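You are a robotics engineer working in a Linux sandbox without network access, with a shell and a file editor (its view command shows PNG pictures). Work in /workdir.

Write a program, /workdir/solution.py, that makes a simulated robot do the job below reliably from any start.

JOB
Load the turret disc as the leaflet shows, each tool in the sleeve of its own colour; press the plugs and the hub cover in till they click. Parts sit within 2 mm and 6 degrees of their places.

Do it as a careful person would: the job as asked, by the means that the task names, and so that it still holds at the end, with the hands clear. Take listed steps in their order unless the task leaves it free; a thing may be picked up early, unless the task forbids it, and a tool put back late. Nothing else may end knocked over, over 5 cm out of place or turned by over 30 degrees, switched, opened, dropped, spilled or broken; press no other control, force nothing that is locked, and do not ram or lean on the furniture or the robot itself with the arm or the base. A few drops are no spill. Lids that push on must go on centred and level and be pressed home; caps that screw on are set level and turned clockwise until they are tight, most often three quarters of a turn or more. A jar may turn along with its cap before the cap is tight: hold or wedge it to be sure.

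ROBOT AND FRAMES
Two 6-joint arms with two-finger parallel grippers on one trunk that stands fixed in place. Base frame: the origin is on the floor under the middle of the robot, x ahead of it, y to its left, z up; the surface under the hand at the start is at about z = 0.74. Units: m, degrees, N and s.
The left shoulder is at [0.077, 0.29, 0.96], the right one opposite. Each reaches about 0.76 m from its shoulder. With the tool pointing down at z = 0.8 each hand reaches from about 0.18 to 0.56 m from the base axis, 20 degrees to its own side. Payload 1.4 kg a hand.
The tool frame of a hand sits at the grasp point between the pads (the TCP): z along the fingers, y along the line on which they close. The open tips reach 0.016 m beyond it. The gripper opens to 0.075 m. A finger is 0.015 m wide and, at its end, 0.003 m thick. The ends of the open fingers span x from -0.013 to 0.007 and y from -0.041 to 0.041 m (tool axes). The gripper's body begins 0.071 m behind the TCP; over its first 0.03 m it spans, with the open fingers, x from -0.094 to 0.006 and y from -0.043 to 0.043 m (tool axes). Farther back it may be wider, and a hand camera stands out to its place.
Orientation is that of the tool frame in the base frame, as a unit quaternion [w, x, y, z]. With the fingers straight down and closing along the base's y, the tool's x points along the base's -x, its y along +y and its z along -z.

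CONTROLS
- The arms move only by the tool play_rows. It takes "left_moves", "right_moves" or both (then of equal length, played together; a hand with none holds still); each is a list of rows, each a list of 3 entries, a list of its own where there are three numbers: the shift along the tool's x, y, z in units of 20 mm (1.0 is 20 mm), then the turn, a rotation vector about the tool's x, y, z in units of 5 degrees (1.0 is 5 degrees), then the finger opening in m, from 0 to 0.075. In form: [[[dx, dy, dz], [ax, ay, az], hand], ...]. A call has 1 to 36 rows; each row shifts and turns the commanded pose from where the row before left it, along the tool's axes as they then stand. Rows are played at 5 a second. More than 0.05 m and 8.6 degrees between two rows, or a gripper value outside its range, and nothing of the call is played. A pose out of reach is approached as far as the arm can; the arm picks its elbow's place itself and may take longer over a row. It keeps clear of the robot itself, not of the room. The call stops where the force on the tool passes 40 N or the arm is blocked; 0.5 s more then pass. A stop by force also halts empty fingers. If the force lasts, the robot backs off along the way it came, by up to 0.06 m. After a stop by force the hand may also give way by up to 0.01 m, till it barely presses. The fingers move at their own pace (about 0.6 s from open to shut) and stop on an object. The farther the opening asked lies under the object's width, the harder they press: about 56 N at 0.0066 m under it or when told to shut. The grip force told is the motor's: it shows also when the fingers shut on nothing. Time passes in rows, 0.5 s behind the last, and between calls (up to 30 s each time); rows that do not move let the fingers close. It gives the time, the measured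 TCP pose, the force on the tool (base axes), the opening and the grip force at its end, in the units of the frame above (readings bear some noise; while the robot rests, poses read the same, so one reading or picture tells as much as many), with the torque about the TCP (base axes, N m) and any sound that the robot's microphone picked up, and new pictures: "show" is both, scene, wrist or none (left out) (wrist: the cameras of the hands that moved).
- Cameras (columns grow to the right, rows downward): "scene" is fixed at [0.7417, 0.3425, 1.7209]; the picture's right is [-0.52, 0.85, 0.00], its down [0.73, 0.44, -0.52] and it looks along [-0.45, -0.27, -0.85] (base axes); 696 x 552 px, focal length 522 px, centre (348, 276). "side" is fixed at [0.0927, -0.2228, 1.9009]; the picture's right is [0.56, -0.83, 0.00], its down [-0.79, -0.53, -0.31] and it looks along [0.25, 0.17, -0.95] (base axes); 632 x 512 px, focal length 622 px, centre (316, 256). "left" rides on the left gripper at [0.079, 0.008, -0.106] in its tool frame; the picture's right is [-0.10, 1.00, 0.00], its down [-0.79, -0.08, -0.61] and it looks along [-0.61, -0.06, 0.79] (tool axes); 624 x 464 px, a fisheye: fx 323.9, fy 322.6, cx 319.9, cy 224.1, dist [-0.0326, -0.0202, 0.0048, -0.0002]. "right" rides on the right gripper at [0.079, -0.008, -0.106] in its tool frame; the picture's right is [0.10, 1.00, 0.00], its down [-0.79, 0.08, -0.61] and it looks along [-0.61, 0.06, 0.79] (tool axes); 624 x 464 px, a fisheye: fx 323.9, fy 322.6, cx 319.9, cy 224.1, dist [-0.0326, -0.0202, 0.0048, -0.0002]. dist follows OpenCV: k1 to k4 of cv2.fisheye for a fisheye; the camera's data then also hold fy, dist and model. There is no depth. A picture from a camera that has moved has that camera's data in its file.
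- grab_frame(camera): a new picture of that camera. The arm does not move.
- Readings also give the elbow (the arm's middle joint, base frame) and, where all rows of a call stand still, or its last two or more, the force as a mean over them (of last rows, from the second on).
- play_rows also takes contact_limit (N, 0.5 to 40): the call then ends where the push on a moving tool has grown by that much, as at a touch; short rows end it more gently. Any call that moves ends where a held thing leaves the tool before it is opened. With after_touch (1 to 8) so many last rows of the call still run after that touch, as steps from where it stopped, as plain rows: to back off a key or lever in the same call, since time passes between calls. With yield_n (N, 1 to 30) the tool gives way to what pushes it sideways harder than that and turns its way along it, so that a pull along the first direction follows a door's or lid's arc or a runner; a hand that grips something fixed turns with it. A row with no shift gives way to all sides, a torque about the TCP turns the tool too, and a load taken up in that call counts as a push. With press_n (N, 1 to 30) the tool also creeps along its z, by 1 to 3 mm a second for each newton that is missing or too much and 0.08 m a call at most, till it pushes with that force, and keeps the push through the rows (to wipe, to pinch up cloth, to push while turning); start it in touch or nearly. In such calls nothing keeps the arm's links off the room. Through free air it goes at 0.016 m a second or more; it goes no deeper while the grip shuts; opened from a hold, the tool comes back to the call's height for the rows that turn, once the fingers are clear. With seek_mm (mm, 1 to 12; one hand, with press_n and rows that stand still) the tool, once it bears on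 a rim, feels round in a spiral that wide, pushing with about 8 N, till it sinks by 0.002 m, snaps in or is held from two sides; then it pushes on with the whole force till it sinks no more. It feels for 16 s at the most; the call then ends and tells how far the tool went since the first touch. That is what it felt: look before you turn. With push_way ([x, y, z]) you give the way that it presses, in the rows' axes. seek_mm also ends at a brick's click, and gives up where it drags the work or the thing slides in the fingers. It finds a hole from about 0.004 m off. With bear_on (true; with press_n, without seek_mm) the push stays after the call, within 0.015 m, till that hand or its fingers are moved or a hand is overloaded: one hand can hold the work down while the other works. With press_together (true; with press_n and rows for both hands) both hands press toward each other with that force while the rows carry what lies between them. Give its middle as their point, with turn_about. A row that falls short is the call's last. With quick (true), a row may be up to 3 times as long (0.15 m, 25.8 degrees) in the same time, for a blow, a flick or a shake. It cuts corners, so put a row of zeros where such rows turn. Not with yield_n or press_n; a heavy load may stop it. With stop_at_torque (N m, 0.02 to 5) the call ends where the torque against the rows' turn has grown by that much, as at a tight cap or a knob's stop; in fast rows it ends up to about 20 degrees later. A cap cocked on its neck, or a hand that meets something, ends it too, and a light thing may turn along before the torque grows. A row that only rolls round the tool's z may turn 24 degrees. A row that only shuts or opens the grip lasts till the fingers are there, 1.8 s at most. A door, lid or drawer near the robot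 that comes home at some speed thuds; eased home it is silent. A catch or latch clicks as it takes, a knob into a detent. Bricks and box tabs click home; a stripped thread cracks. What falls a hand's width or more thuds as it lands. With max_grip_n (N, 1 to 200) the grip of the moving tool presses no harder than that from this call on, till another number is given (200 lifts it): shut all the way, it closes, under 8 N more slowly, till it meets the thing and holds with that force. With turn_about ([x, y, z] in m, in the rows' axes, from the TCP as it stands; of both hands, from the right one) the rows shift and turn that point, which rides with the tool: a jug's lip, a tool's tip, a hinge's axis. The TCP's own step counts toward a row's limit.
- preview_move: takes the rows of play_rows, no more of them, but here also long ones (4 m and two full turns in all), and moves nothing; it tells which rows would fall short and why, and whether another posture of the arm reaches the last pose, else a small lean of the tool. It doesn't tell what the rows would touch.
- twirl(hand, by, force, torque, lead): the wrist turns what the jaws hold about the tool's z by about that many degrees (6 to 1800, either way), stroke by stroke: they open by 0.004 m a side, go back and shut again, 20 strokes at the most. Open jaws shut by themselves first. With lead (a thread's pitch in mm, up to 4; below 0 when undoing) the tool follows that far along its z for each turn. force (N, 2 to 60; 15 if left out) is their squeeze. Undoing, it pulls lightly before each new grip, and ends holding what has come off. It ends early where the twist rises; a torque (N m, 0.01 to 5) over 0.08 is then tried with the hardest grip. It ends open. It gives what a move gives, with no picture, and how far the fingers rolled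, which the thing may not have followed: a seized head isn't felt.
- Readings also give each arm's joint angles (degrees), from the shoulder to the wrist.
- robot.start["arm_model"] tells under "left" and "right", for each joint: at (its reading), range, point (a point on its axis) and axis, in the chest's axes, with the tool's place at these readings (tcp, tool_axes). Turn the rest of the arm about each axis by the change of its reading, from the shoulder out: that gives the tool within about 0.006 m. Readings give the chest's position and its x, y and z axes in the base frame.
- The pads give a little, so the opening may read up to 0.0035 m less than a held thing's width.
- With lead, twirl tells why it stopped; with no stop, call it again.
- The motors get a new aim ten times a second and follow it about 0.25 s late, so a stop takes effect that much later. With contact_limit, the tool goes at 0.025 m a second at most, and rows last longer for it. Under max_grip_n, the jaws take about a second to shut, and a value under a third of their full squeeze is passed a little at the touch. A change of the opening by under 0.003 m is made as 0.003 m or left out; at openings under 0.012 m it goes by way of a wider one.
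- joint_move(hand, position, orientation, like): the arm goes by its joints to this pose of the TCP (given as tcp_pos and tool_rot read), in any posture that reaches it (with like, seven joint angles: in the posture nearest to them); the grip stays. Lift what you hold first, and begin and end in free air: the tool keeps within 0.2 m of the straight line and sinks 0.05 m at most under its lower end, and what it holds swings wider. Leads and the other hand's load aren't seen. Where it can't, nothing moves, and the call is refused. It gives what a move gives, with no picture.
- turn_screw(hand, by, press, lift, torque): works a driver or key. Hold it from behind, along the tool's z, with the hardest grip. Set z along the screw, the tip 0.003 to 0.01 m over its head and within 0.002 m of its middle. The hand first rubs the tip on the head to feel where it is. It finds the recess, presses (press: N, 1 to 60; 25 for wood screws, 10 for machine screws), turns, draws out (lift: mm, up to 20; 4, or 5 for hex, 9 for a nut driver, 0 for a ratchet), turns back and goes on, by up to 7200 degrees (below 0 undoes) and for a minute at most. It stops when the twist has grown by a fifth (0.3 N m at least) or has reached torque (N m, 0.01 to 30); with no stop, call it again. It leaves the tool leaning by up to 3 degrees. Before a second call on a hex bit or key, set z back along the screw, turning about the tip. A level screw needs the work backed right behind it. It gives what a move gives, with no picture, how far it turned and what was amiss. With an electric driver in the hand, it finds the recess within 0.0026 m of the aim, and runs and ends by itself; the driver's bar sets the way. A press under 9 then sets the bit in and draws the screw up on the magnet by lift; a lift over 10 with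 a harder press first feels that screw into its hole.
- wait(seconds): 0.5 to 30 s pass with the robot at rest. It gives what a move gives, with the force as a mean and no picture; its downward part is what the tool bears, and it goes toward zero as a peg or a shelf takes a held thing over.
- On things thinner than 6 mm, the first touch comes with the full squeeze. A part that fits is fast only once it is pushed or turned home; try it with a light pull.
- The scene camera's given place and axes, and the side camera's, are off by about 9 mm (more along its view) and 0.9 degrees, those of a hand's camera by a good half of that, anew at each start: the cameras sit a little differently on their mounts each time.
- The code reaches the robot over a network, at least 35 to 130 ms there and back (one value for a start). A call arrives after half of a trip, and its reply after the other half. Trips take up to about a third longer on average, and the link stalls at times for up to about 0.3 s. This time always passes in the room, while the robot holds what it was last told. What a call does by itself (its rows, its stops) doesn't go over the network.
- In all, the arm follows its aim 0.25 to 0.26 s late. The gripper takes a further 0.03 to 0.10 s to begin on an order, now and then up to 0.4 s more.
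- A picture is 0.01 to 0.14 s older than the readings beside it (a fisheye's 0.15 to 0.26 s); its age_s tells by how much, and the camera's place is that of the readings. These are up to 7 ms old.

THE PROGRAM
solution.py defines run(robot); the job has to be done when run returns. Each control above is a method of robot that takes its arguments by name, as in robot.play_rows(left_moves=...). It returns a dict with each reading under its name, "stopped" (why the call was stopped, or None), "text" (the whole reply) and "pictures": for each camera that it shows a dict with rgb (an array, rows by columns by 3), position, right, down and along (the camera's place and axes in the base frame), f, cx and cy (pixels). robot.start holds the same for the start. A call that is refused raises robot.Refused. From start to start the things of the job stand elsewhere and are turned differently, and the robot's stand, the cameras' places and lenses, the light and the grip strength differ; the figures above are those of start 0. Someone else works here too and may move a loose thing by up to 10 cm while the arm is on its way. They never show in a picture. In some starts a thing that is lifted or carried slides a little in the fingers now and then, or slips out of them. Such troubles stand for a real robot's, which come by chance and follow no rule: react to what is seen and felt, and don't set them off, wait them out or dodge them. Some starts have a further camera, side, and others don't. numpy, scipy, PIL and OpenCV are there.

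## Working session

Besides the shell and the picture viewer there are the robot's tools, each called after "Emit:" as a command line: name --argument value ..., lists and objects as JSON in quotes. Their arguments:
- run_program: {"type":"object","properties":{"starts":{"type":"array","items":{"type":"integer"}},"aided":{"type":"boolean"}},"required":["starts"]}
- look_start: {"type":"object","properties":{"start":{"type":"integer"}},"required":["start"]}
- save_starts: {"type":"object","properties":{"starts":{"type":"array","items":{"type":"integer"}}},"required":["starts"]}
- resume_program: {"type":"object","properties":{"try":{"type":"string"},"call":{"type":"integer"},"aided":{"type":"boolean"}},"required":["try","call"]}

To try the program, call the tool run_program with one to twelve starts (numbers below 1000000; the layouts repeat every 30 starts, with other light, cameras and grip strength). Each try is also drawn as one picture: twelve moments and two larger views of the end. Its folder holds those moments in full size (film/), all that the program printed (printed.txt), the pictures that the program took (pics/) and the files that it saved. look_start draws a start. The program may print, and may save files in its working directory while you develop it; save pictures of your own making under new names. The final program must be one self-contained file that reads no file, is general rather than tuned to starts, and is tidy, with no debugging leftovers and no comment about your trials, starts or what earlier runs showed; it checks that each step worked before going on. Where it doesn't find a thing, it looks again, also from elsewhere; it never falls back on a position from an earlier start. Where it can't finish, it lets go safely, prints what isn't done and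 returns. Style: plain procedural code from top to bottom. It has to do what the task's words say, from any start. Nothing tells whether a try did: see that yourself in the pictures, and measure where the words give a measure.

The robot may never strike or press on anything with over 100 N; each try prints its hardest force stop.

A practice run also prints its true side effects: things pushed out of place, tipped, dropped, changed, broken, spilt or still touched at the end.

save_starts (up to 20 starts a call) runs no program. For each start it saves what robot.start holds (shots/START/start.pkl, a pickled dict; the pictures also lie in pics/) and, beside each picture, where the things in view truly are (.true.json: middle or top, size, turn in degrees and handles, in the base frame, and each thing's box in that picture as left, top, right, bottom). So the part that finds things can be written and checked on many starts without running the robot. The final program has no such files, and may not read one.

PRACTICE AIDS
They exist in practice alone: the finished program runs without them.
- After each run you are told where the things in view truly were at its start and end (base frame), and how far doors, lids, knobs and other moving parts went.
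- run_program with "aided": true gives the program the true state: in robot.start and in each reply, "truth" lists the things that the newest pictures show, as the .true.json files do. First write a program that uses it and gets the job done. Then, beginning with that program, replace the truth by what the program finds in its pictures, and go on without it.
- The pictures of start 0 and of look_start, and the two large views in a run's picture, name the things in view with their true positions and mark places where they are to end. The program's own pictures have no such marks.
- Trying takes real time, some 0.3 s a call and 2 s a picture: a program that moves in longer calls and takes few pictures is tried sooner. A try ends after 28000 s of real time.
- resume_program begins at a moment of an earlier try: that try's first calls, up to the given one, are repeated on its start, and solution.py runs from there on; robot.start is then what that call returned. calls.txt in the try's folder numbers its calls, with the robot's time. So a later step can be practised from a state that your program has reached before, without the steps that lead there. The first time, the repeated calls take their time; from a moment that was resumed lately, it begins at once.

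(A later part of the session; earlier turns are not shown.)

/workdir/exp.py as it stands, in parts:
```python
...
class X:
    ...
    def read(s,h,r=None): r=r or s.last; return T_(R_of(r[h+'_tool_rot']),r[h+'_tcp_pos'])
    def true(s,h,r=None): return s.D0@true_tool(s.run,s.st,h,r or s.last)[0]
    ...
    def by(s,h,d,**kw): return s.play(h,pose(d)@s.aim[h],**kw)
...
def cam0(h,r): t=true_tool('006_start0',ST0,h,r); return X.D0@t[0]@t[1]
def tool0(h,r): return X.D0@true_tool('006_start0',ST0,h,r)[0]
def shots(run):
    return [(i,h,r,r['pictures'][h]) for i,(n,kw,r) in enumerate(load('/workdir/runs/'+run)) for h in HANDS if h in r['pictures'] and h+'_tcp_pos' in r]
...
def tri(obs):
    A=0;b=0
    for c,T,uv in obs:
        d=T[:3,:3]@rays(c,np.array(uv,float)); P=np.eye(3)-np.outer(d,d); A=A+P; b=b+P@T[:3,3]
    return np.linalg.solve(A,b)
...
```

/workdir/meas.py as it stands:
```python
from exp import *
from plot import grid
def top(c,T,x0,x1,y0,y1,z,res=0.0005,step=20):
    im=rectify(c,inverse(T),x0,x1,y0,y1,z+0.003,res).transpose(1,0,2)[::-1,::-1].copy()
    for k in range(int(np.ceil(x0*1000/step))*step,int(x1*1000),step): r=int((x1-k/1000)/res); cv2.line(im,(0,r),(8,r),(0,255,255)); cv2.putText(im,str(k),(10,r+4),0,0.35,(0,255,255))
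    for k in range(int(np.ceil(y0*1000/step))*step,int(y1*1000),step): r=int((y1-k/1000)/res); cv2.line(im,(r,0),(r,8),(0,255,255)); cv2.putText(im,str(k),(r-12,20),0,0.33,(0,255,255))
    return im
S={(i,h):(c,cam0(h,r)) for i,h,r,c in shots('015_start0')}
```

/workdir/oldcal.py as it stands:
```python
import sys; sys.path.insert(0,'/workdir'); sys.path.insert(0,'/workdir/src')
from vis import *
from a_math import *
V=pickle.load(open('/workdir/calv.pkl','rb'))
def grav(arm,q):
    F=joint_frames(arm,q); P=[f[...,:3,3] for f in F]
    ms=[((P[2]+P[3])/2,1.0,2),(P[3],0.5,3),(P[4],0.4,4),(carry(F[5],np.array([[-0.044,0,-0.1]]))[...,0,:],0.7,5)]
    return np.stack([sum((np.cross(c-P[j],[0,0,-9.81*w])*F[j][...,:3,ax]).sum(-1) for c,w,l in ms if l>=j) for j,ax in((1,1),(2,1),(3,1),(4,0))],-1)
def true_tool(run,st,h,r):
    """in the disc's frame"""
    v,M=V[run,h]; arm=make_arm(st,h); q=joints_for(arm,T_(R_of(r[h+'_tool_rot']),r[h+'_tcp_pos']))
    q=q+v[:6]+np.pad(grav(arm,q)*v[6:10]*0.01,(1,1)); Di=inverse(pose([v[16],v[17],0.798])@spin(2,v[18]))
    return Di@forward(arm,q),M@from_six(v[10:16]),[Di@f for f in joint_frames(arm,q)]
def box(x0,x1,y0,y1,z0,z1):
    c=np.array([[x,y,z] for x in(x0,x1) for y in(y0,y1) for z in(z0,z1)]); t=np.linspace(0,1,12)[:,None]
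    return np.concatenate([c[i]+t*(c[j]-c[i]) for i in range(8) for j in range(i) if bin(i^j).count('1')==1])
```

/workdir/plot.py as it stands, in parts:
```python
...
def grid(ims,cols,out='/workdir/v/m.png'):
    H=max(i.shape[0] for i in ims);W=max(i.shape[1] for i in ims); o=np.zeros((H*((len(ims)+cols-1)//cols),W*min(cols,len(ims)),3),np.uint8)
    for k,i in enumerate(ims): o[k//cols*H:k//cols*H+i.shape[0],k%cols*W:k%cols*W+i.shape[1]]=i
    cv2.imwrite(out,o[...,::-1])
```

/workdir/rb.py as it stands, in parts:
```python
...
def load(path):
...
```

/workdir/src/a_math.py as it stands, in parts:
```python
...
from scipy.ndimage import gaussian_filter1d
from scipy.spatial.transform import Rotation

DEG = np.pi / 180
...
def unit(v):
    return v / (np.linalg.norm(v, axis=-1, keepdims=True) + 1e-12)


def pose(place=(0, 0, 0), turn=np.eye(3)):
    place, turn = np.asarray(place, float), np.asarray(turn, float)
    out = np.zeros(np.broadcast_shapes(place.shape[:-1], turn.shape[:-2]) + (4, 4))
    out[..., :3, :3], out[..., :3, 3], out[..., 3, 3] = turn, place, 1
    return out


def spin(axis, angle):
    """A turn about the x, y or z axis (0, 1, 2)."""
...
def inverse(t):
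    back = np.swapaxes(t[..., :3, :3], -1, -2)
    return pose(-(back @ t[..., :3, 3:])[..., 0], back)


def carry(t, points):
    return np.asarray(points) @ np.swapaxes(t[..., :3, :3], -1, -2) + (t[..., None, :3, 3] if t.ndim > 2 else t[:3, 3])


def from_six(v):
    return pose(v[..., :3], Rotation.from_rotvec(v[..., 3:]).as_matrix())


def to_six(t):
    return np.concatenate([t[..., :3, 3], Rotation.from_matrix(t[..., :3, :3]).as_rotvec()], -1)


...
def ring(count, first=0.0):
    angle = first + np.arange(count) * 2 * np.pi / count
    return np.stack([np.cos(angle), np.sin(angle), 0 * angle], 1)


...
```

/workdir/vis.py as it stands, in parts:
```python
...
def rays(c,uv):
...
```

View /workdir/v/m.png

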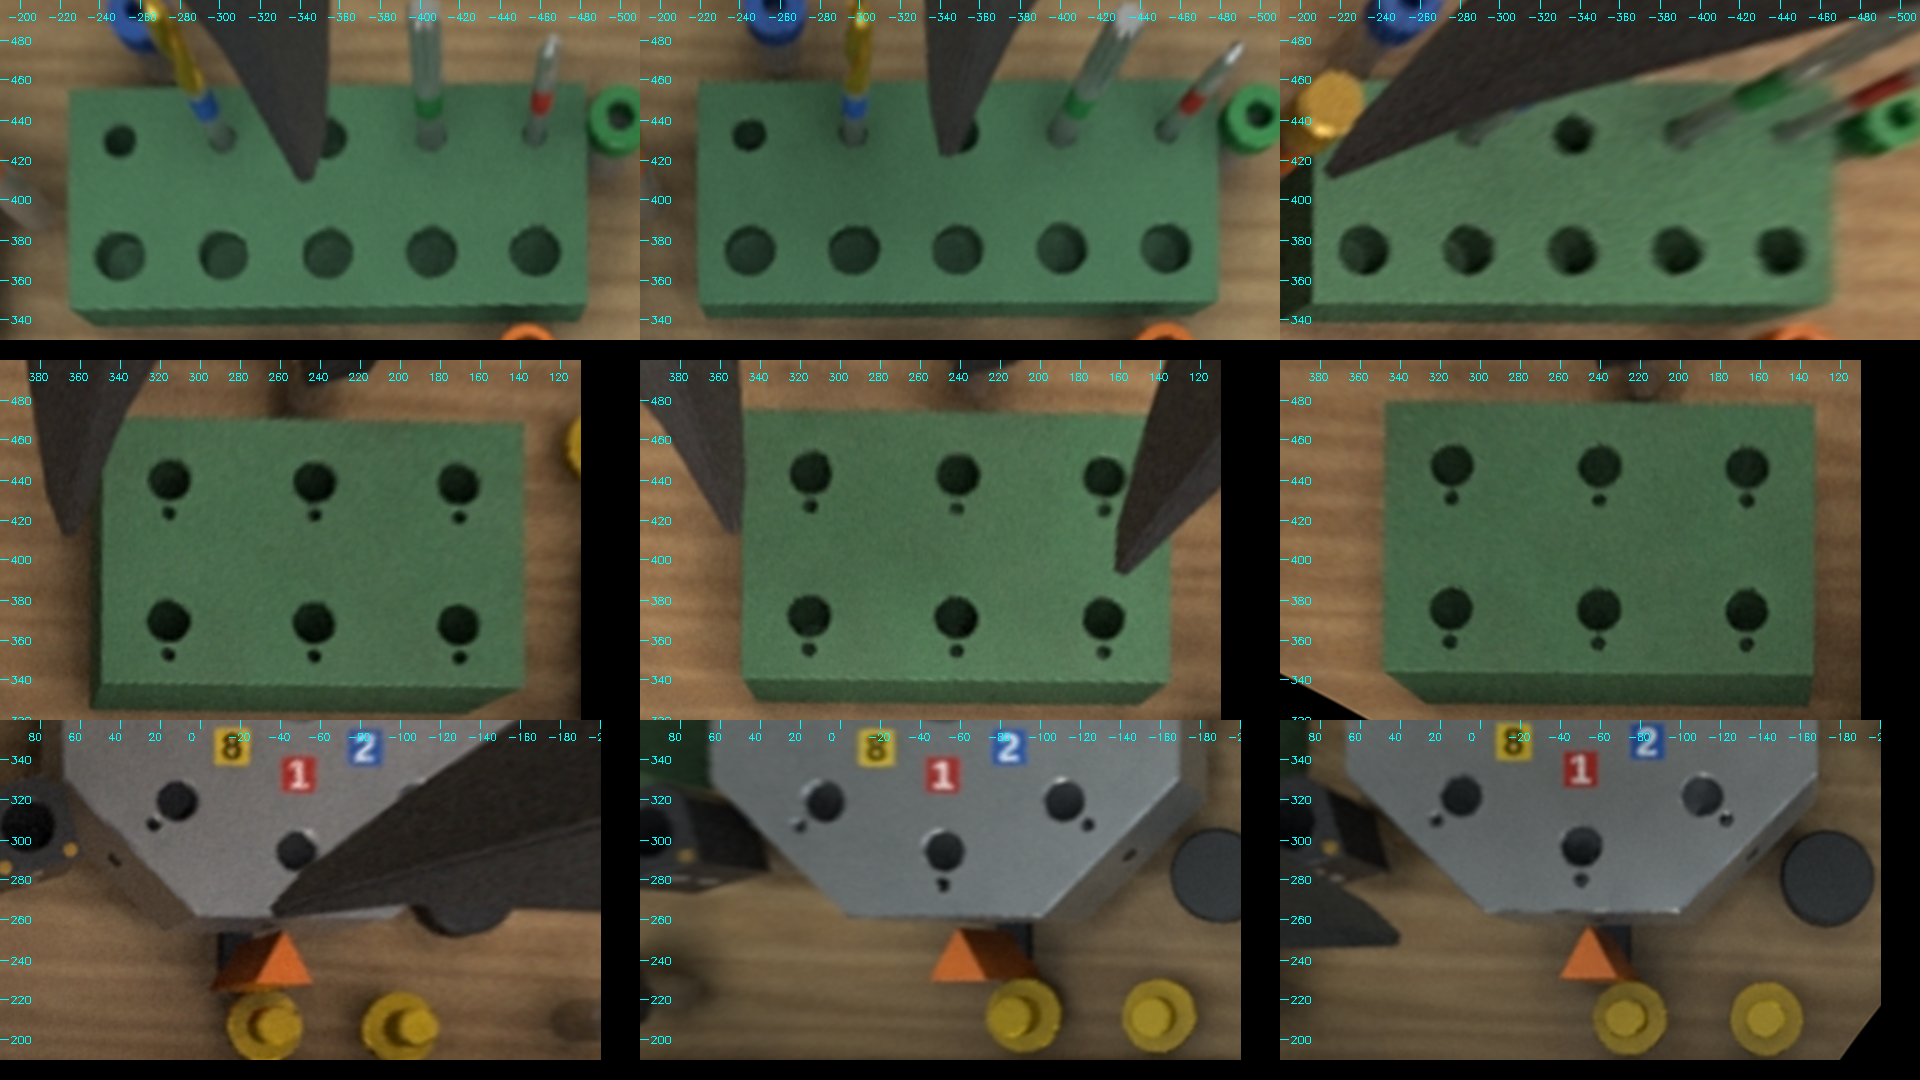

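```bash
cd /workdir; sed -i 's/^from scipy.spatial.transform import Rotation/from scipy.spatial import ConvexHull\nfrom scipy.spatial.transform import Rotation/' src/a_math.py
cat > src/c_shapes.py <<'E'


# ---------------------------------------------------------------- shapes (sizes in mm, origin at the foot)

TABLE = 0.74
COLOURS = ("any", "wood", "grey", "steel", "dark", "black", "red", "blue", "green", "white", "orange", "yellow", "gold", "rack", "paper")
LABELS = ("red", "blue", "yellow", "green", "white", "yellow", "orange", "yellow")
STATIONS = pose([0, 0, 0.06]) @ spin(2, np.pi + np.arange(8) * np.pi / 4) @ pose([0.085, 0, 0])
SHANKS = dict(white=16, orange=20, green=14, red=10, blue=12)


def solid(colour, corners, spacing=3.0):
    """A convex solid: its planes, and short pieces of its edges with the two faces that meet there."""
    hull = ConvexHull(np.array(corners) / 1000)
    facet, corner = np.nonzero(hull.neighbors > np.arange(len(hull.neighbors))[:, None])
    faces = hull.equations[np.stack([facet, hull.neighbors[facet, corner]], 1), :3]
    a, b = (hull.points[hull.simplices[facet, (corner + k) % 3]] for k in (1, 2))
    count = np.maximum(1, np.round(np.linalg.norm(b - a, axis=1) * 1000 / spacing)).astype(int)
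    count *= (faces[:, 0] * faces[:, 1]).sum(1) < 0.99999
    edge = np.repeat(np.arange(len(count)), count)
    piece = (b - a)[edge] / count[edge, None]
    middle = (hull.min_bound + hull.max_bound) / 2
    return dict(colour=COLOURS.index(colour), corners=hull.points, planes=np.unique(hull.equations.round(7), axis=0),
                middle=middle, radius=np.linalg.norm(hull.points - middle, axis=1).max(), pieces=piece, faces=faces[edge],
                points=a[edge] + piece * (np.arange(len(edge)) - (np.cumsum(count) - count)[edge] + 0.5)[:, None])


def turned(colour, *profile, at=(0, 0)):
    """A round solid from pairs of diameter and height."""
    sides = 32 if profile[0][0] > 18 else 16
    return solid(colour, np.concatenate([ring(sides) * across / 2 * (1 + 3.3 / sides ** 2) + [*at, z] for across, z in profile]))


def rod(colour, across, low, high, at=(0, 0)):
    return turned(colour, (across, low), (across, high), at=at)


def prism(colour, outline, low, high, spacing=3.0):
    return solid(colour, [(x, y, z) for x, y, *_ in outline for z in (low, high)], spacing)


def block(colour, x, y, z, spacing=3.0):
    return prism(colour, [(a, b) for a in x for b in y], *z, spacing)


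def spot(colour, across, z, at=(0, 0)):
    return rod(colour, across, z - 0.5, z + 0.05, at)


def shape(*solids):
    whole = {key: np.concatenate([s[key] for s in solids]) for key in ("corners", "points", "pieces", "faces")}
    middle = (whole["corners"].min(0) + whole["corners"].max(0)) / 2
    return dict(whole, solids=solids, middle=middle, radius=np.linalg.norm(whole["corners"] - middle, axis=1).max(),
                middles=np.array([s["middle"] for s in solids]), radii=np.array([s["radius"] for s in solids]))


def make_shapes():
    """The shapes of the things on the table, by name."""
    shapes = {}
    places = STATIONS[:, :2, 3] * 1000
    shapes["disc"] = shape(
        prism("grey", ring(8, np.pi / 8) * 127.2, 17, 60, 6), rod("dark", 150, 0, 17), spot("any", 42, 60),
        prism("orange", [(-125, 0), (-152, 15), (-152, -15)], 0, 60), block("dark", (-152, -70), (-15, 15), (0, 4)),
        *[block(colour, (x - 8.4, x + 9.6), (y - 8.6, y + 8.6), (59.5, 60.05)) for colour, (x, y) in zip(LABELS, places * 47.3 / 85)],
        *[spot("black", 20.6, 60, at) for at in places], *[spot("black", 7, 60, at) for at in places * 1.2])
    shapes["tool rack"] = shape(block("rack", (-56, 56), (-130, 130), (0, 28), 8),
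                                *[spot("any", across, 28, (x, y)) for x, across in ((-30, 26), (30, 18)) for y in range(-104, 105, 52)])
    shapes["holder rack"] = shape(block("rack", (-67, 67), (-107, 107), (0, 42), 8),
                                  *[spot("black", 21, 42, (x, y)) for x in (-36, 36) for y in (-73, 0, 73)])
    shapes["leaflet"] = shape(solid("paper", [(x + back, y, z) for x, z in ((0, 0), (150, 240)) for y in (-185, 185) for back in (0, 3)], 10))
    shapes["cover"] = shape(rod("dark", 39.5, 0, 8), turned("dark", (54, 8), (54, 20), (48, 23)))
    shapes["plug"] = shape(rod("yellow", 20, 0, 12), rod("yellow", 42, 12, 15), turned("yellow", (22, 15), (22, 25.5), (19, 27)))
    shapes["holder"] = shape(
        rod("steel", 20, 0, 36), rod("steel", 5.5, 30, 36, (17, 0)), spot("black", 27, 70),
        prism("dark", [(x, y * side) for x, y in ((22, 22), (-12, 22), (-22, 12)) for side in (1, -1)], 36, 70),
        spot("gold", 7, 70, (17, 17)), spot("gold", 7, 70, (17, -17)))
    heads = dict(white=[rod("steel", 16, 57, 62), turned("dark", (28, 62), (28, 70), (1, 84))],
                 orange=[rod("steel", 20, 57, 62), rod("gold", 28, 62, 76)],
                 green=[rod("steel", 14, 57, 65), rod("steel", 15, 65, 100)],
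                 red=[turned("steel", (10, 57), (10, 80), (1, 85))],
                 blue=[rod("steel", 12, 57, 61), turned("gold", (12, 61), (12, 104), (1, 108))])
    for colour, shank in SHANKS.items():
        shapes[colour + " sleeve"] = shape(rod("steel", 25, 0, 26), rod(colour, 32, 26, 36), spot("any", shank + 1, 36))
        shapes[colour + " tool"] = shape(rod("steel", shank, 0, 43), rod(colour, shank + 0.4, 43, 57), *heads[colour])
    return shapes


def make_finger(side):
    """A finger in the tool's axes, with its pad at y = 0."""
    tip = [(7, 0, 16), (7, 3, 16), (4, 0.5, 15.5), (0.5, 0.5, 14.8), (-2.8, 0.5, 14.5), (-2.8, 3, 14.5), (-5.6, 0.6, 13), (-7.9, 0.7, 10.7)]
    waist = [(7, 0, -10), (7, 7.3, -10), (-25.5, 1.5, -10), (-25.5, 4, -10)]
    root = [(7, 0, -58), (7, 25.8, -58), (-88, 3, -58), (-88, 25.8, -58), (-44, 2.2, -29)]
    return shape(solid("dark", np.array(tip + waist) * [1, side, 1]), solid("dark", np.array(waist + root) * [1, side, 1]),
                 block("dark", (-90, 7), (0, 26 * side), (-72, -58), 20))


SHAPES = make_shapes()
FINGERS = {side: make_finger(side) for side in (1, -1)}
PALM = shape(block("dark", (-94, 7), (-48, 48), (-101, -58), 20), rod("dark", 62, -195, -101, (-44, 0)))
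ROOM = [dict(name="table", pose=pose([0, 0, TABLE]), shape=shape(block("wood", (140, 900), (-800, 800), (-30, 0), 500))),
        dict(name="platform", pose=pose([0, 0, TABLE]), shape=shape(block("dark", (-200, 165), (-430, 430), (70, 120), 500)))]


def make_thing(name, place):
    return dict(name=name, kind=name.split()[-1], shape=SHAPES[name], pose=place, done=False)


def gripper(tool, width):
    return [dict(name="finger", shape=FINGERS[side], pose=tool @ pose([0, side * width / 2, 0])) for side in (1, -1)] + [
        dict(name="palm", shape=PALM, pose=tool)]


def toward(rays, offsets, radii):
    """For each ray and ball, whether the ray meets it."""
    return rays @ offsets.T > np.where((offsets ** 2).sum(-1) > radii ** 2, np.sqrt(np.abs((offsets ** 2).sum(-1) - radii ** 2)), -9)


def trace(eye, rays, things):
    """For rays from one point: how far they go, the colour they meet and the index of the thing."""
    nearness, colour, owner = np.full(len(rays), 0.1), np.zeros(len(rays), int), np.full(len(rays), -1)
    middles = np.array([carry(thing["pose"], thing["shape"]["middle"]) for thing in things])
    meets = toward(rays, middles - eye, np.array([thing["shape"]["radius"] for thing in things]))
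    for k in np.nonzero(meets.any(0))[0]:
        form, place, chosen = things[k]["shape"], things[k]["pose"], np.nonzero(meets[:, k])[0]
        start, ways = (eye - place[:3, 3]) @ place[:3, :3], rays[chosen] @ place[:3, :3]
        near = toward(ways, form["middles"] - start, form["radii"])
        for j in np.nonzero(near.any(0))[0]:
            planes, index = form["solids"][j]["planes"], chosen[near[:, j]]
            outside = planes[:, :3] @ start + planes[:, 3]
            if outside.max() > 0:
                crossing = -(planes[:, :3] / (outside[:, None] + 1e-12)) @ ways[near[:, j]].T
                enter = crossing[outside > 0].min(0)
                hit = enter > np.maximum(crossing[outside <= 0].max(0), nearness[index])
                nearness[index[hit]], colour[index[hit]], owner[index[hit]] = enter[hit], form["solids"][j]["colour"], k
    return 1 / nearness, colour, owner
E
cat > src/d_vision.py <<'E'


# ---------------------------------------------------------------- pictures

def make_lens(picture):
    """A fisheye's figures, with the ray of each pixel."""
    lens = dict(focal=np.array([picture["f"], picture["fy"]]), centre=np.array([picture["cx"], picture["cy"]]),
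                bend=np.r_[picture["dist"][::-1], 1], gain=np.ones(3))
    height, width = picture["rgb"].shape[:2]
    flat = (np.stack(np.meshgrid(np.arange(width), np.arange(height)), -1) - lens["centre"]) / lens["focal"]
    angles = np.linspace(0, 1.45, 300)
    angle = np.interp(np.linalg.norm(flat, axis=2), angles * np.polyval(lens["bend"], angles ** 2), angles)[..., None]
    lens["rays"] = np.concatenate([unit(flat) * np.sin(angle), np.cos(angle)], -1).astype(np.float32)
    lit = cv2.morphologyEx((picture["rgb"].max(2) > 5).astype(np.uint8), cv2.MORPH_CLOSE, np.ones((9, 9)))
    lens["valid"] = cv2.erode(lit, np.ones((9, 9)), borderValue=0)
    return lens


def pixels(view, points):
    lens, local = view["lens"], (points - view["camera"][:3, 3]) @ view["camera"][:3, :3]
    angle = np.minimum(np.arctan2(np.hypot(local[..., 0], local[..., 1]), local[..., 2]), 1.45)[..., None]
    return unit(local[..., :2]) * angle * np.polyval(lens["bend"], angle ** 2) * lens["focal"] + lens["centre"]


def sample(image, at):
    """A picture's values at pixel places given as rows by columns by 2."""
    return cv2.remap(image, at.astype(np.float32), None, cv2.INTER_LINEAR)
E
cat > lib.py <<'E'
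import sys,glob,json,pickle,time
sys.path.insert(0,'/workdir')
from rb import load, Log, extra
from plot import grid, panel
for _f in sorted(glob.glob('/workdir/src/[a-z]_*.py')): exec(compile(open(_f).read(),_f,'exec'))
np.set_printoptions(precision=3,suppress=True,linewidth=200)
TNAME={'tool holder':'holder','spotting drill':'red tool','twist drill':'blue tool','reamer':'green tool','countersink':'white tool','bar stop':'orange tool','blanking plug':'plug'}
def truth(s):
    out=[]
    for t in json.load(open('/workdir/shots/%d/pics/000_scene.true.json'%(s%30)))['things']:
        n=TNAME.get(t['name'],t['name'].replace(' reducing',''))
        out.append(dict(make_thing(n,pose([*t['centre'][:2],t['foot_top_z'][0]])@spin(2,t['yaw']*DEG)),tilt=t['tilt']))
    return out
def overlay(view,things,S=2,box=None,cols=None,gain=1.0):
    """draws class borders of the model on the picture (turned upright); box in picture px"""
    x0,y0,x1,y1=box or (0,0,624,464)
    at=np.stack(np.meshgrid((np.arange((x1-x0)*S)+0.5)/S-0.5+x0,(np.arange((y1-y0)*S)+0.5)/S-0.5+y0),-1)
    im=np.clip(cv2.remap(view['rgb'],at.astype(np.float32),None,cv2.INTER_CUBIC)*gain,0,255).astype(np.uint8)
    for t in things:
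        f=t['shape']; P=carry(t['pose'],f['points']); eye=view['camera'][:3,3]
        fr=np.einsum('nkc,nc->nk',f['faces']@t['pose'][:3,:3].T,eye-P)>0
        m=(fr[:,0]!=fr[:,1])|(fr.all(1)&((f['faces'][:,0]*f['faces'][:,1]).sum(1)<0.9)); P=P[m]
        d,_,_=trace(eye,unit(P-eye),things); P=P[d>np.linalg.norm(P-eye,axis=1)-0.0006]
        for u in (pixels(view,P)-[x0,y0]+0.5)*S-0.5:
            if abs(u).max()<5000: cv2.circle(im,tuple(np.round(u*16).astype(int)),12,(0,255,255) if t['name'] in('finger','palm') else (255,0,255),-1,cv2.LINE_AA,4)
    return im[::-1,::-1].copy()
def label(im,t): cv2.putText(im,str(t),(3,12),0,0.42,(255,255,0)); return im
E
python - <<'E'
from lib import *
import exp
V=[]
for i,h,r,c in exp.shots('015_start0'):
    V.append(dict(lens=make_lens(c),rgb=c['rgb'],camera=pose([0,0,-0.003])@exp.cam0(h,r),tool=pose([0,0,-0.003])@exp.tool0(h,r),i=i))
W=truth(0)+[make_thing('disc',pose([0.381,-0.05,0.74])),make_thing('tool rack',pose([0.410,-0.35,0.74])),make_thing('holder rack',pose([0.409,0.242,0.74])),make_thing('leaflet',pose([0.55,0.0,0.74]))]
t=time.time(); ims=[label(overlay(v,W+ROOM+gripper(v['tool'],0.075),1),v['i']) for v in V if v['i'] in (4,5,7,8,9,15,17,18,19)]; print(time.time()-t)
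grid(ims,3)
E
```

```text
0.5039589405059814
```

View /workdir/v/m.png

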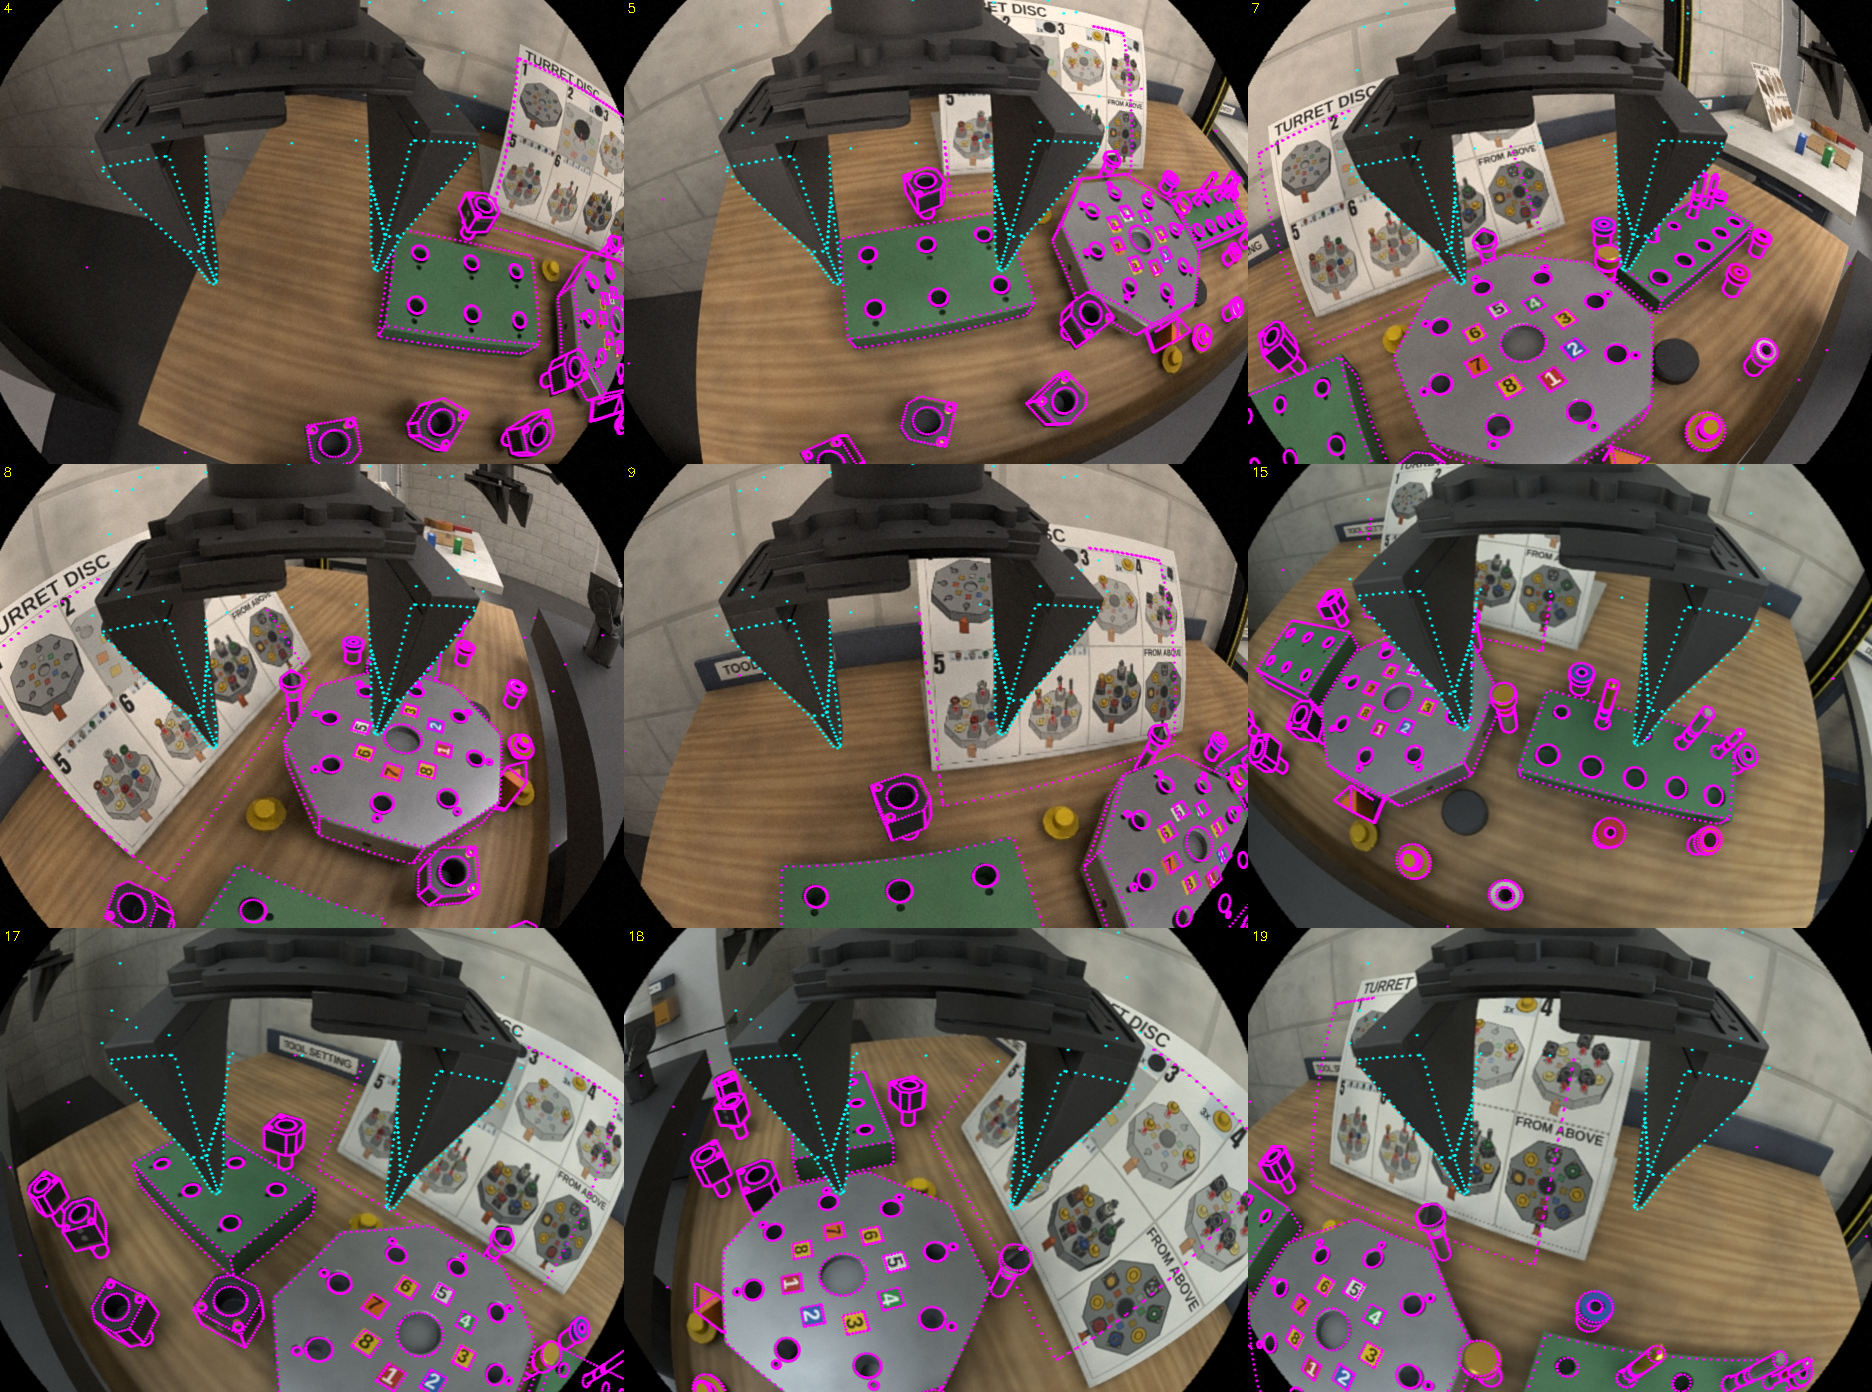

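```bash
cd /workdir; python - <<'E'
from meas import *
def T3(*o): 
    ob=[(*S[i,'left' if i<12 else 'right'],(623-x,463-y)) for i,x,y in o]; return tri(ob)-[0,0,0.003]
print(T3((8,131,388),(9,308,305),(4,494,214),(7,68,316)),T3((18,466,458),(19,339,331),(17,565,366),(7,315,223)),T3((4,521,45),(7,19,122),(15,146,1)))
print(T3((4,521,45),(7,19,122)))
E
python - <<'E'
from lib import *
import exp
V=[]
for run in ('015_start0',):
  for i,h,r,c in exp.shots(run):
    V.append(dict(lens=make_lens(c),rgb=c['rgb'],camera=pose([0,0,-0.003])@exp.cam0(h,r),tool=pose([0,0,-0.003])@exp.tool0(h,r),i=i,h=h))
W=truth(0)+[make_thing('disc',pose([0.381,-0.05,0.74])),make_thing('tool rack',pose([0.410,-0.35,0.74])),make_thing('holder rack',pose([0.409,0.242,0.74])),make_thing('leaflet',pose([0.58,-0.03,0.74])),make_thing('cover',pose([0.2865,-0.1746,0.74]))]
for h in HANDS:
    acc={}
    for v in V:
        if v['h']!=h: continue
        t=time.time(); d,c,o=trace(v['camera'][:3,3],v['lens']['rays'].reshape(-1,3)@v['camera'][:3,:3].T,W+ROOM+gripper(v['tool'],0.075)); c=c.reshape(464,624); dt=time.time()-t
        for k,n in enumerate(COLOURS):
            m=cv2.erode(((c==k)&(v['lens']['valid']>0)).astype(np.uint8),np.ones((4,4)))>0
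            acc.setdefault(n,[]).append(v['rgb'][m])
    wood=np.median(np.concatenate(acc['wood']),0); print(h,wood,dt)
    for n in COLOURS[1:]:
        x=np.log(np.concatenate(acc[n])*[128,104,75]/wood+8); f=np.stack([x[:,0]-x[:,1],x[:,2]-x[:,1],x.mean(1)],1)
        if len(f): q=np.percentile(f,[16,50,84],axis=0); print('%7s'%n,len(f),q[1],(q[2]-q[0])/2,np.round(np.exp(np.median(x,0))-8))
E
```

```text
[0.5865 0.1801 0.7554] [ 0.5715 -0.236   0.7435] [0.7339 0.1683 1.002 ]
[0.7344 0.1689 1.006 ]
left [120.  94.  66.] 0.05553078651428223
   wood 872798 [ 0.202 -0.305  4.68 ] [0.092 0.138 0.337] [128. 104.  75.]
   grey 119936 [-0.003  0.004  4.893] [0.017 0.022 0.095] [125. 125. 126.]
  steel 2070 [ 0.161 -0.228  4.26 ] [0.062 0.076 0.197] [76. 64. 50.]
   dark 738233 [ 0.031 -0.04   4.131] [0.033 0.047 0.474] [57. 54. 52.]
  black 16261 [-0.027  0.018  3.616] [0.21  0.196 0.523] [27. 34. 28.]
    red 933 [ 0.854 -0.056  4.604] [0.375 0.062 0.395] [177.  67.  62.]
   blue 863 [-0.301  0.449  4.686] [0.165 0.183 0.451] [ 65.  96. 160.]
  green 365 [-0.314 -0.26   4.821] [0.277 0.221 0.451] [102. 139. 110.]
  white 1069 [ 0.024 -0.041  4.963] [0.03  0.044 0.374] [142. 137. 130.]
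 orange 3192 [ 0.606 -0.671  4.499] [0.128 0.264 0.616] [134.  84.  44.]
 yellow 4072 [ 0.2   -1.222  4.584] [0.039 0.365 0.375] [154. 125.  34.]
   gold 1313 [ 0.222 -0.729  4.74 ] [0.052 0.204 0.341] [154. 126.  60.]
   rack 110463 [-0.359 -0.287  4.581] [0.03  0.023 0.109] [ 77. 113.  83.]
  paper 129064 [ 0.023 -0.045  5.18 ] [0.021 0.02  0.341] [176. 171. 164.]
right [122. 102.  73.] 0.05964469909667969
   wood 798501 [ 0.184 -0.303  4.681] [0.025 0.04  0.274] [128. 104.  75.]
   grey 142674 [-0.023  0.007  4.791] [0.011 0.017 0.105] [110. 113. 114.]
  steel 6830 [ 0.034 -0.15   4.401] [0.151 0.05  0.21 ] [74. 80. 67.]
   dark 754894 [ 0.004 -0.032  4.034] [0.023 0.042 0.416] [49. 49. 47.]
  black 9869 [-0.057  0.047  3.769] [0.03  0.034 0.466] [33. 36. 37.]
    red 2450 [ 0.911 -0.06   4.485] [0.294 0.043 0.264] [161.  59.  54.]
   blue 2798 [-0.411  0.51   4.571] [0.187 0.183 0.332] [ 52.  86. 151.]
  green 2508 [-0.704 -0.518  4.443] [0.259 0.156 0.355] [ 54. 122.  68.]
  white 1403 [ 0.001 -0.03   5.142] [0.01  0.014 0.293] [166. 165. 159.]
 orange 3976 [ 0.594 -0.665  4.46 ] [0.078 0.214 0.498] [141.  83.  40.]
 yellow 5360 [ 0.174 -1.006  4.562] [0.019 0.263 0.252] [141. 116.  40.]
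   gold 4948 [ 0.219 -0.818  4.542] [0.056 0.183 0.287] [135. 105.  43.]
   rack 108764 [-0.385 -0.284  4.51 ] [0.02  0.016 0.115] [ 69. 105.  78.]
  paper 170459 [ 0.008 -0.045  5.097] [0.016 0.017 0.368] [159. 158. 151.]
```

```bash
cd /workdir; python - <<'E'
import re
s=open('src/c_shapes.py').read()
s=s.replace('''COLOURS = ("any", "wood", "grey", "steel", "dark", "black", "red", "blue", "green", "white", "orange", "yellow", "gold", "rack", "paper")
''','''# Red, green and blue once the wood is balanced, then the spreads of saturation, hue and brightness.
PALETTE = dict(any=(95, 90, 82, 0, 0.35, 0.8), wood=(128, 104, 75, 0.12, 0.025, 0.4), grey=(118, 119, 120, 0, 0.025, 0.25),
               steel=(92, 86, 75, 1.0, 0.06, 0.55), dark=(50, 49, 48, 0, 0.04, 0.4), black=(24, 25, 25, 0, 0.06, 0.5),
               red=(160, 55, 52, 0.2, 0.05, 0.4), blue=(48, 84, 155, 0.22, 0.06, 0.4), green=(50, 122, 65, 0.2, 0.05, 0.4),
               white=(168, 167, 162, 0, 0.03, 0.28), orange=(165, 88, 35, 0.2, 0.06, 0.4), yellow=(155, 127, 28, 0.22, 0.04, 0.4),
               gold=(140, 110, 42, 0.3, 0.05, 0.45), rack=(70, 105, 77, 0.12, 0.035, 0.35), paper=(168, 165, 158, 0, 0.04, 0.35))
COLOURS = tuple(PALETTE)
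''')
s=s.replace('''prism("grey", ring(8, np.pi / 8) * 127.2, 17, 60, 6), rod("dark", 150, 0, 17), spot("any", 42, 60),''','''prism("steel", outline, 17, 59.9, 6), prism("grey", outline, 59.5, 60, 6), rod("dark", 150, 0, 17), spot("any", 42, 60),''')
s=s.replace("places = STATIONS[:, :2, 3] * 1000\n","places, outline = STATIONS[:, :2, 3] * 1000, ring(8, np.pi / 8) * 127.2\n")
s=s.replace("((0, 0), (150, 240)) for y in (-185, 185)","((0, 3), (150, 263)) for y in (-205, 205)")
open('src/c_shapes.py','w').write(s)
E
cat >> src/d_vision.py <<'E'


def is_valid(view, at):
    valid = view["lens"]["valid"]
    return valid[np.clip(at[..., 1], 0, valid.shape[0] - 1).astype(int), np.clip(at[..., 0], 0, valid.shape[1] - 1).astype(int)] > 0


def tint(rgb):
    """Two figures for the hue and one for the brightness."""
    logs = np.log(rgb + np.float32(8))
    return np.stack([logs[..., 0] - logs[..., 1], logs[..., 2] - logs[..., 1], (logs[..., 0] + logs[..., 1] + logs[..., 2]) / 3])


TINTS = np.concatenate([tint(np.array(list(PALETTE.values()))[:, :3]), np.array(list(PALETTE.values()))[:, 3:].T]).astype(np.float32)


def likeness(tints, colour):
    """The probability density of tints for a colour (an index, or an array of them)."""
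    a, b, bright, saturation, hue, brightness = TINTS[:, colour]
    da, db, noise = tints[0] - a, tints[1] - b, hue ** 2 + 4 * np.exp(-2 * tints[2])
    long = noise + saturation ** 2 * (a * a + b * b)
    miss = (da * da + db * db - (saturation * (da * a + db * b)) ** 2 / long) / noise + ((tints[2] - bright) / brightness) ** 2
    return (1 + miss / 8) ** -5.5 / (np.sqrt(noise * long) * brightness)


def find_edges(view, things, scene, reach):
    """For pieces of the things' visible outlines: the place, the way across in pixels per m, a weight, and the edges seen near by."""
    eye = view["camera"][:3, 3]
    points = np.concatenate([carry(t["pose"], t["shape"]["points"]) for t in things])
    pieces, faces = (np.concatenate([t["shape"][key] @ t["pose"][:3, :3].T for t in things]) for key in ("pieces", "faces"))
    front = np.einsum("nkc,nc->nk", faces, eye - points) > 0
    keep = (front[:, 0] != front[:, 1]) | (front[:, 0] & ((faces[:, 0] * faces[:, 1]).sum(1) < 0.9))
    keep &= is_valid(view, pixels(view, points))
    points, pieces = points[keep], pieces[keep]
    at, across = pixels(view, points), unit(np.cross(points - eye, pieces))
    along = pixels(view, points + pieces) - at
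    normal = unit(along[:, ::-1] * [1, -1])
    scale = ((pixels(view, points + 1e-4 * across) - at) * normal).sum(1)[:, None] / 1e-4 + 1e-6
    rays = points + np.multiply.outer([0, -1.2, 1.2], across / scale) - eye
    far, colour, owner = (x.reshape(3, -1) for x in trace(eye, unit(rays).reshape(-1, 3), things + scene))
    clear, own = far > np.linalg.norm(rays[0], axis=1) - 0.0007, (owner >= 0) & (owner < len(things))
    keep = clear[0] & (clear | own)[1:].all(0) & (colour[1] != colour[2])
    if not keep.any():
        return None
    at, along, normal, colour = at[keep], along[keep], normal[keep], colour[:, keep, None]
    steps = np.arange(-reach - 3, reach + 3.1, 0.5)
    line = at[:, None] + steps[:, None] * normal[:, None]
    profile = sum(sample(view["rgb"], line + k * unit(along)[:, None]).astype(np.float32) for k in (-1, 0, 1)) * view["lens"]["gain"] / 3
    slope = np.linalg.norm(gaussian_filter1d(profile, 1.5, axis=1, order=1), axis=2)
    tints = tint(gaussian_filter1d(profile, 1.0, axis=1))
    before, after = (likeness(tints, colour[k]) + 0.3 * likeness(tints, 0) for k in (1, 2))
    odds = np.clip(np.log(before / after), -2.5, 2.5)
    change = (odds[:, :-10] + odds[:, 2:-8] - odds[:, 8:-2] - odds[:, 10:]) / 2
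    low, peak, high = slope[:, 4:-6], slope[:, 5:-5], slope[:, 6:-4]
    strength = (peak / (1.5 + np.exp(tints[2][:, 5:-5]) / 50)) ** 2
    scores = ((peak >= low) & (peak > high)) * strength / (1 + strength) / (1 + np.exp(1 - change))
    offsets = steps[5:-5] + 0.25 * np.clip((high - low) / np.maximum(2 * peak - low - high, 1e-6), -1, 1)
    best = np.argsort(-scores, axis=1)[:, :4]
    weights = np.minimum(np.linalg.norm(along, axis=1) / 3, 1.5) * np.where((colour[1:, :, 0] == 0).any(0), 0.5, 1)
    return points[keep], (across * scale)[keep], weights, np.take_along_axis(offsets, best, 1), np.take_along_axis(scores, best, 1)


def fit(things, views, others, spread, reach=6, frame=None, blur=0.7):
    """Moves the things as one body till their outlines lie on the pictures' edges.

    spread: how far they may shift and turn in the frame's axes. Returns the share of the outline that was matched,
    the amount matched, and the pictures' information about those six figures."""
    frame, prior, moved = things[0]["pose"] if frame is None else frame, np.diag(1 / np.square(spread)), np.zeros(6)
    for width in (reach, max(3, 2 * blur), 2 + blur)[:3 if reach > 8 else 2]:
        found = [find_edges(view, things, [t for t in others + view["hand"] if not any(t is u for u in things)], width) for view in views]
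        if not any(found):
            return dict(share=0.0, amount=0.0, information=np.zeros((6, 6)))
        points, across, weights, offsets, scores = (np.concatenate(x) for x in zip(*filter(None, found)))
        across = across @ frame[:3, :3]
        rows, step = np.concatenate([across, np.cross(carry(inverse(frame), points), across)], 1), np.zeros(6)
        for soft in np.geomspace(width / 1.4, blur, 10):
            near = scores * np.exp(-0.5 * ((offsets - (rows @ step)[:, None]) / soft) ** 2)
            matched = weights * near.sum(1) / (near.sum(1) + 0.15)
            weighted = rows.T * matched / max(soft, 1) ** 2
            step = np.linalg.solve(weighted @ rows + prior, weighted @ ((near * offsets).sum(1) / (near.sum(1) + 1e-9)) - prior @ moved)
        for thing in things:
            thing["pose"] = frame @ from_six(step) @ inverse(frame) @ thing["pose"]
        frame, moved = frame @ from_six(step), moved + step
    return dict(share=matched.sum() / weights.sum(), amount=matched.sum(), information=weighted @ rows)
E
cat >> lib.py <<'E'
def showfit(view,things,others,S=3,pad=25,gain=1.0,box=None):
    """green: matched edge found; magenta: model point unmatched"""
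    P=np.concatenate([pixels(view,carry(t['pose'],t['shape']['corners'])) for t in things]) if box is None else None
    x0,y0,x1,y1=box or (max(0,int(P[:,0].min()-pad)),max(0,int(P[:,1].min()-pad)),min(624,int(P[:,0].max()+pad)),min(464,int(P[:,1].max()+pad)))
    if x1-x0<4 or y1-y0<4: return np.zeros((20,20,3),np.uint8)
    im=np.clip(cv2.resize(view['rgb'][y0:y1,x0:x1],None,fx=S,fy=S,interpolation=cv2.INTER_CUBIC)*gain,0,255).astype(np.uint8)
    f=find_edges(view,things,[t for t in others+view['hand'] if not any(t is u for u in things)],3)
    if f:
        p,a,w,off,sc=f; near=(sc*np.exp(-0.5*(off/0.8)**2)).sum(1)
        for u,n in zip((pixels(view,p)-[x0,y0]+0.5)*S-0.5,near): cv2.circle(im,tuple(np.round(u*16).astype(int)),14,(0,255,0) if n>0.2 else (255,0,255),-1,cv2.LINE_AA,4)
    return im[::-1,::-1].copy()
E
python - <<'E'
from lib import *
import exp
ims=[]
for i,h,r,c in exp.shots('015_start0'):
    if i not in (4,5,14,15): continue
    v=dict(lens=make_lens(c),rgb=c['rgb'],camera=pose([0,0,-0.003])@exp.cam0(h,r),tool=pose([0,0,-0.003])@exp.tool0(h,r),i=i,h=h)
    v['lens']['gain']=np.array([128,104,75])/([120,94,66] if h=='left' else [122,102,73])
    v['hand']=gripper(v['tool'],r[h+'_width']); F=v['hand'][:2]; T=F[0]['pose']
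    t=time.time(); res=fit(F,[v],ROOM,[0.005]*3+[0.01]*3,8,v['tool']); print(i,time.time()-t,res['share'],res['amount'],to_six(inverse(T)@F[0]['pose'])*1000)
    ims.append(showfit(v,F,ROOM,2,box=(100,160,560,380)))
grid(ims,2)
E
```

```text
4 0.008642196655273438 0.5784652799065009 89.09223528799276 [ -1.743  -0.489   3.397   2.055 -13.639   5.166]
5 0.007601499557495117 0.6661601216901482 105.6037389848522 [ -1.65   -0.611   3.376  -0.613 -14.016   0.294]
14 0.007265567779541016 0.6198124372754058 96.40018943148412 [ -0.879  -0.043   1.679   3.683  -9.581 -10.174]
15 0.007828235626220703 0.5812622948085174 92.96637422799236 [-1.311  0.229  2.371  8.373 -8.649  1.638]
```

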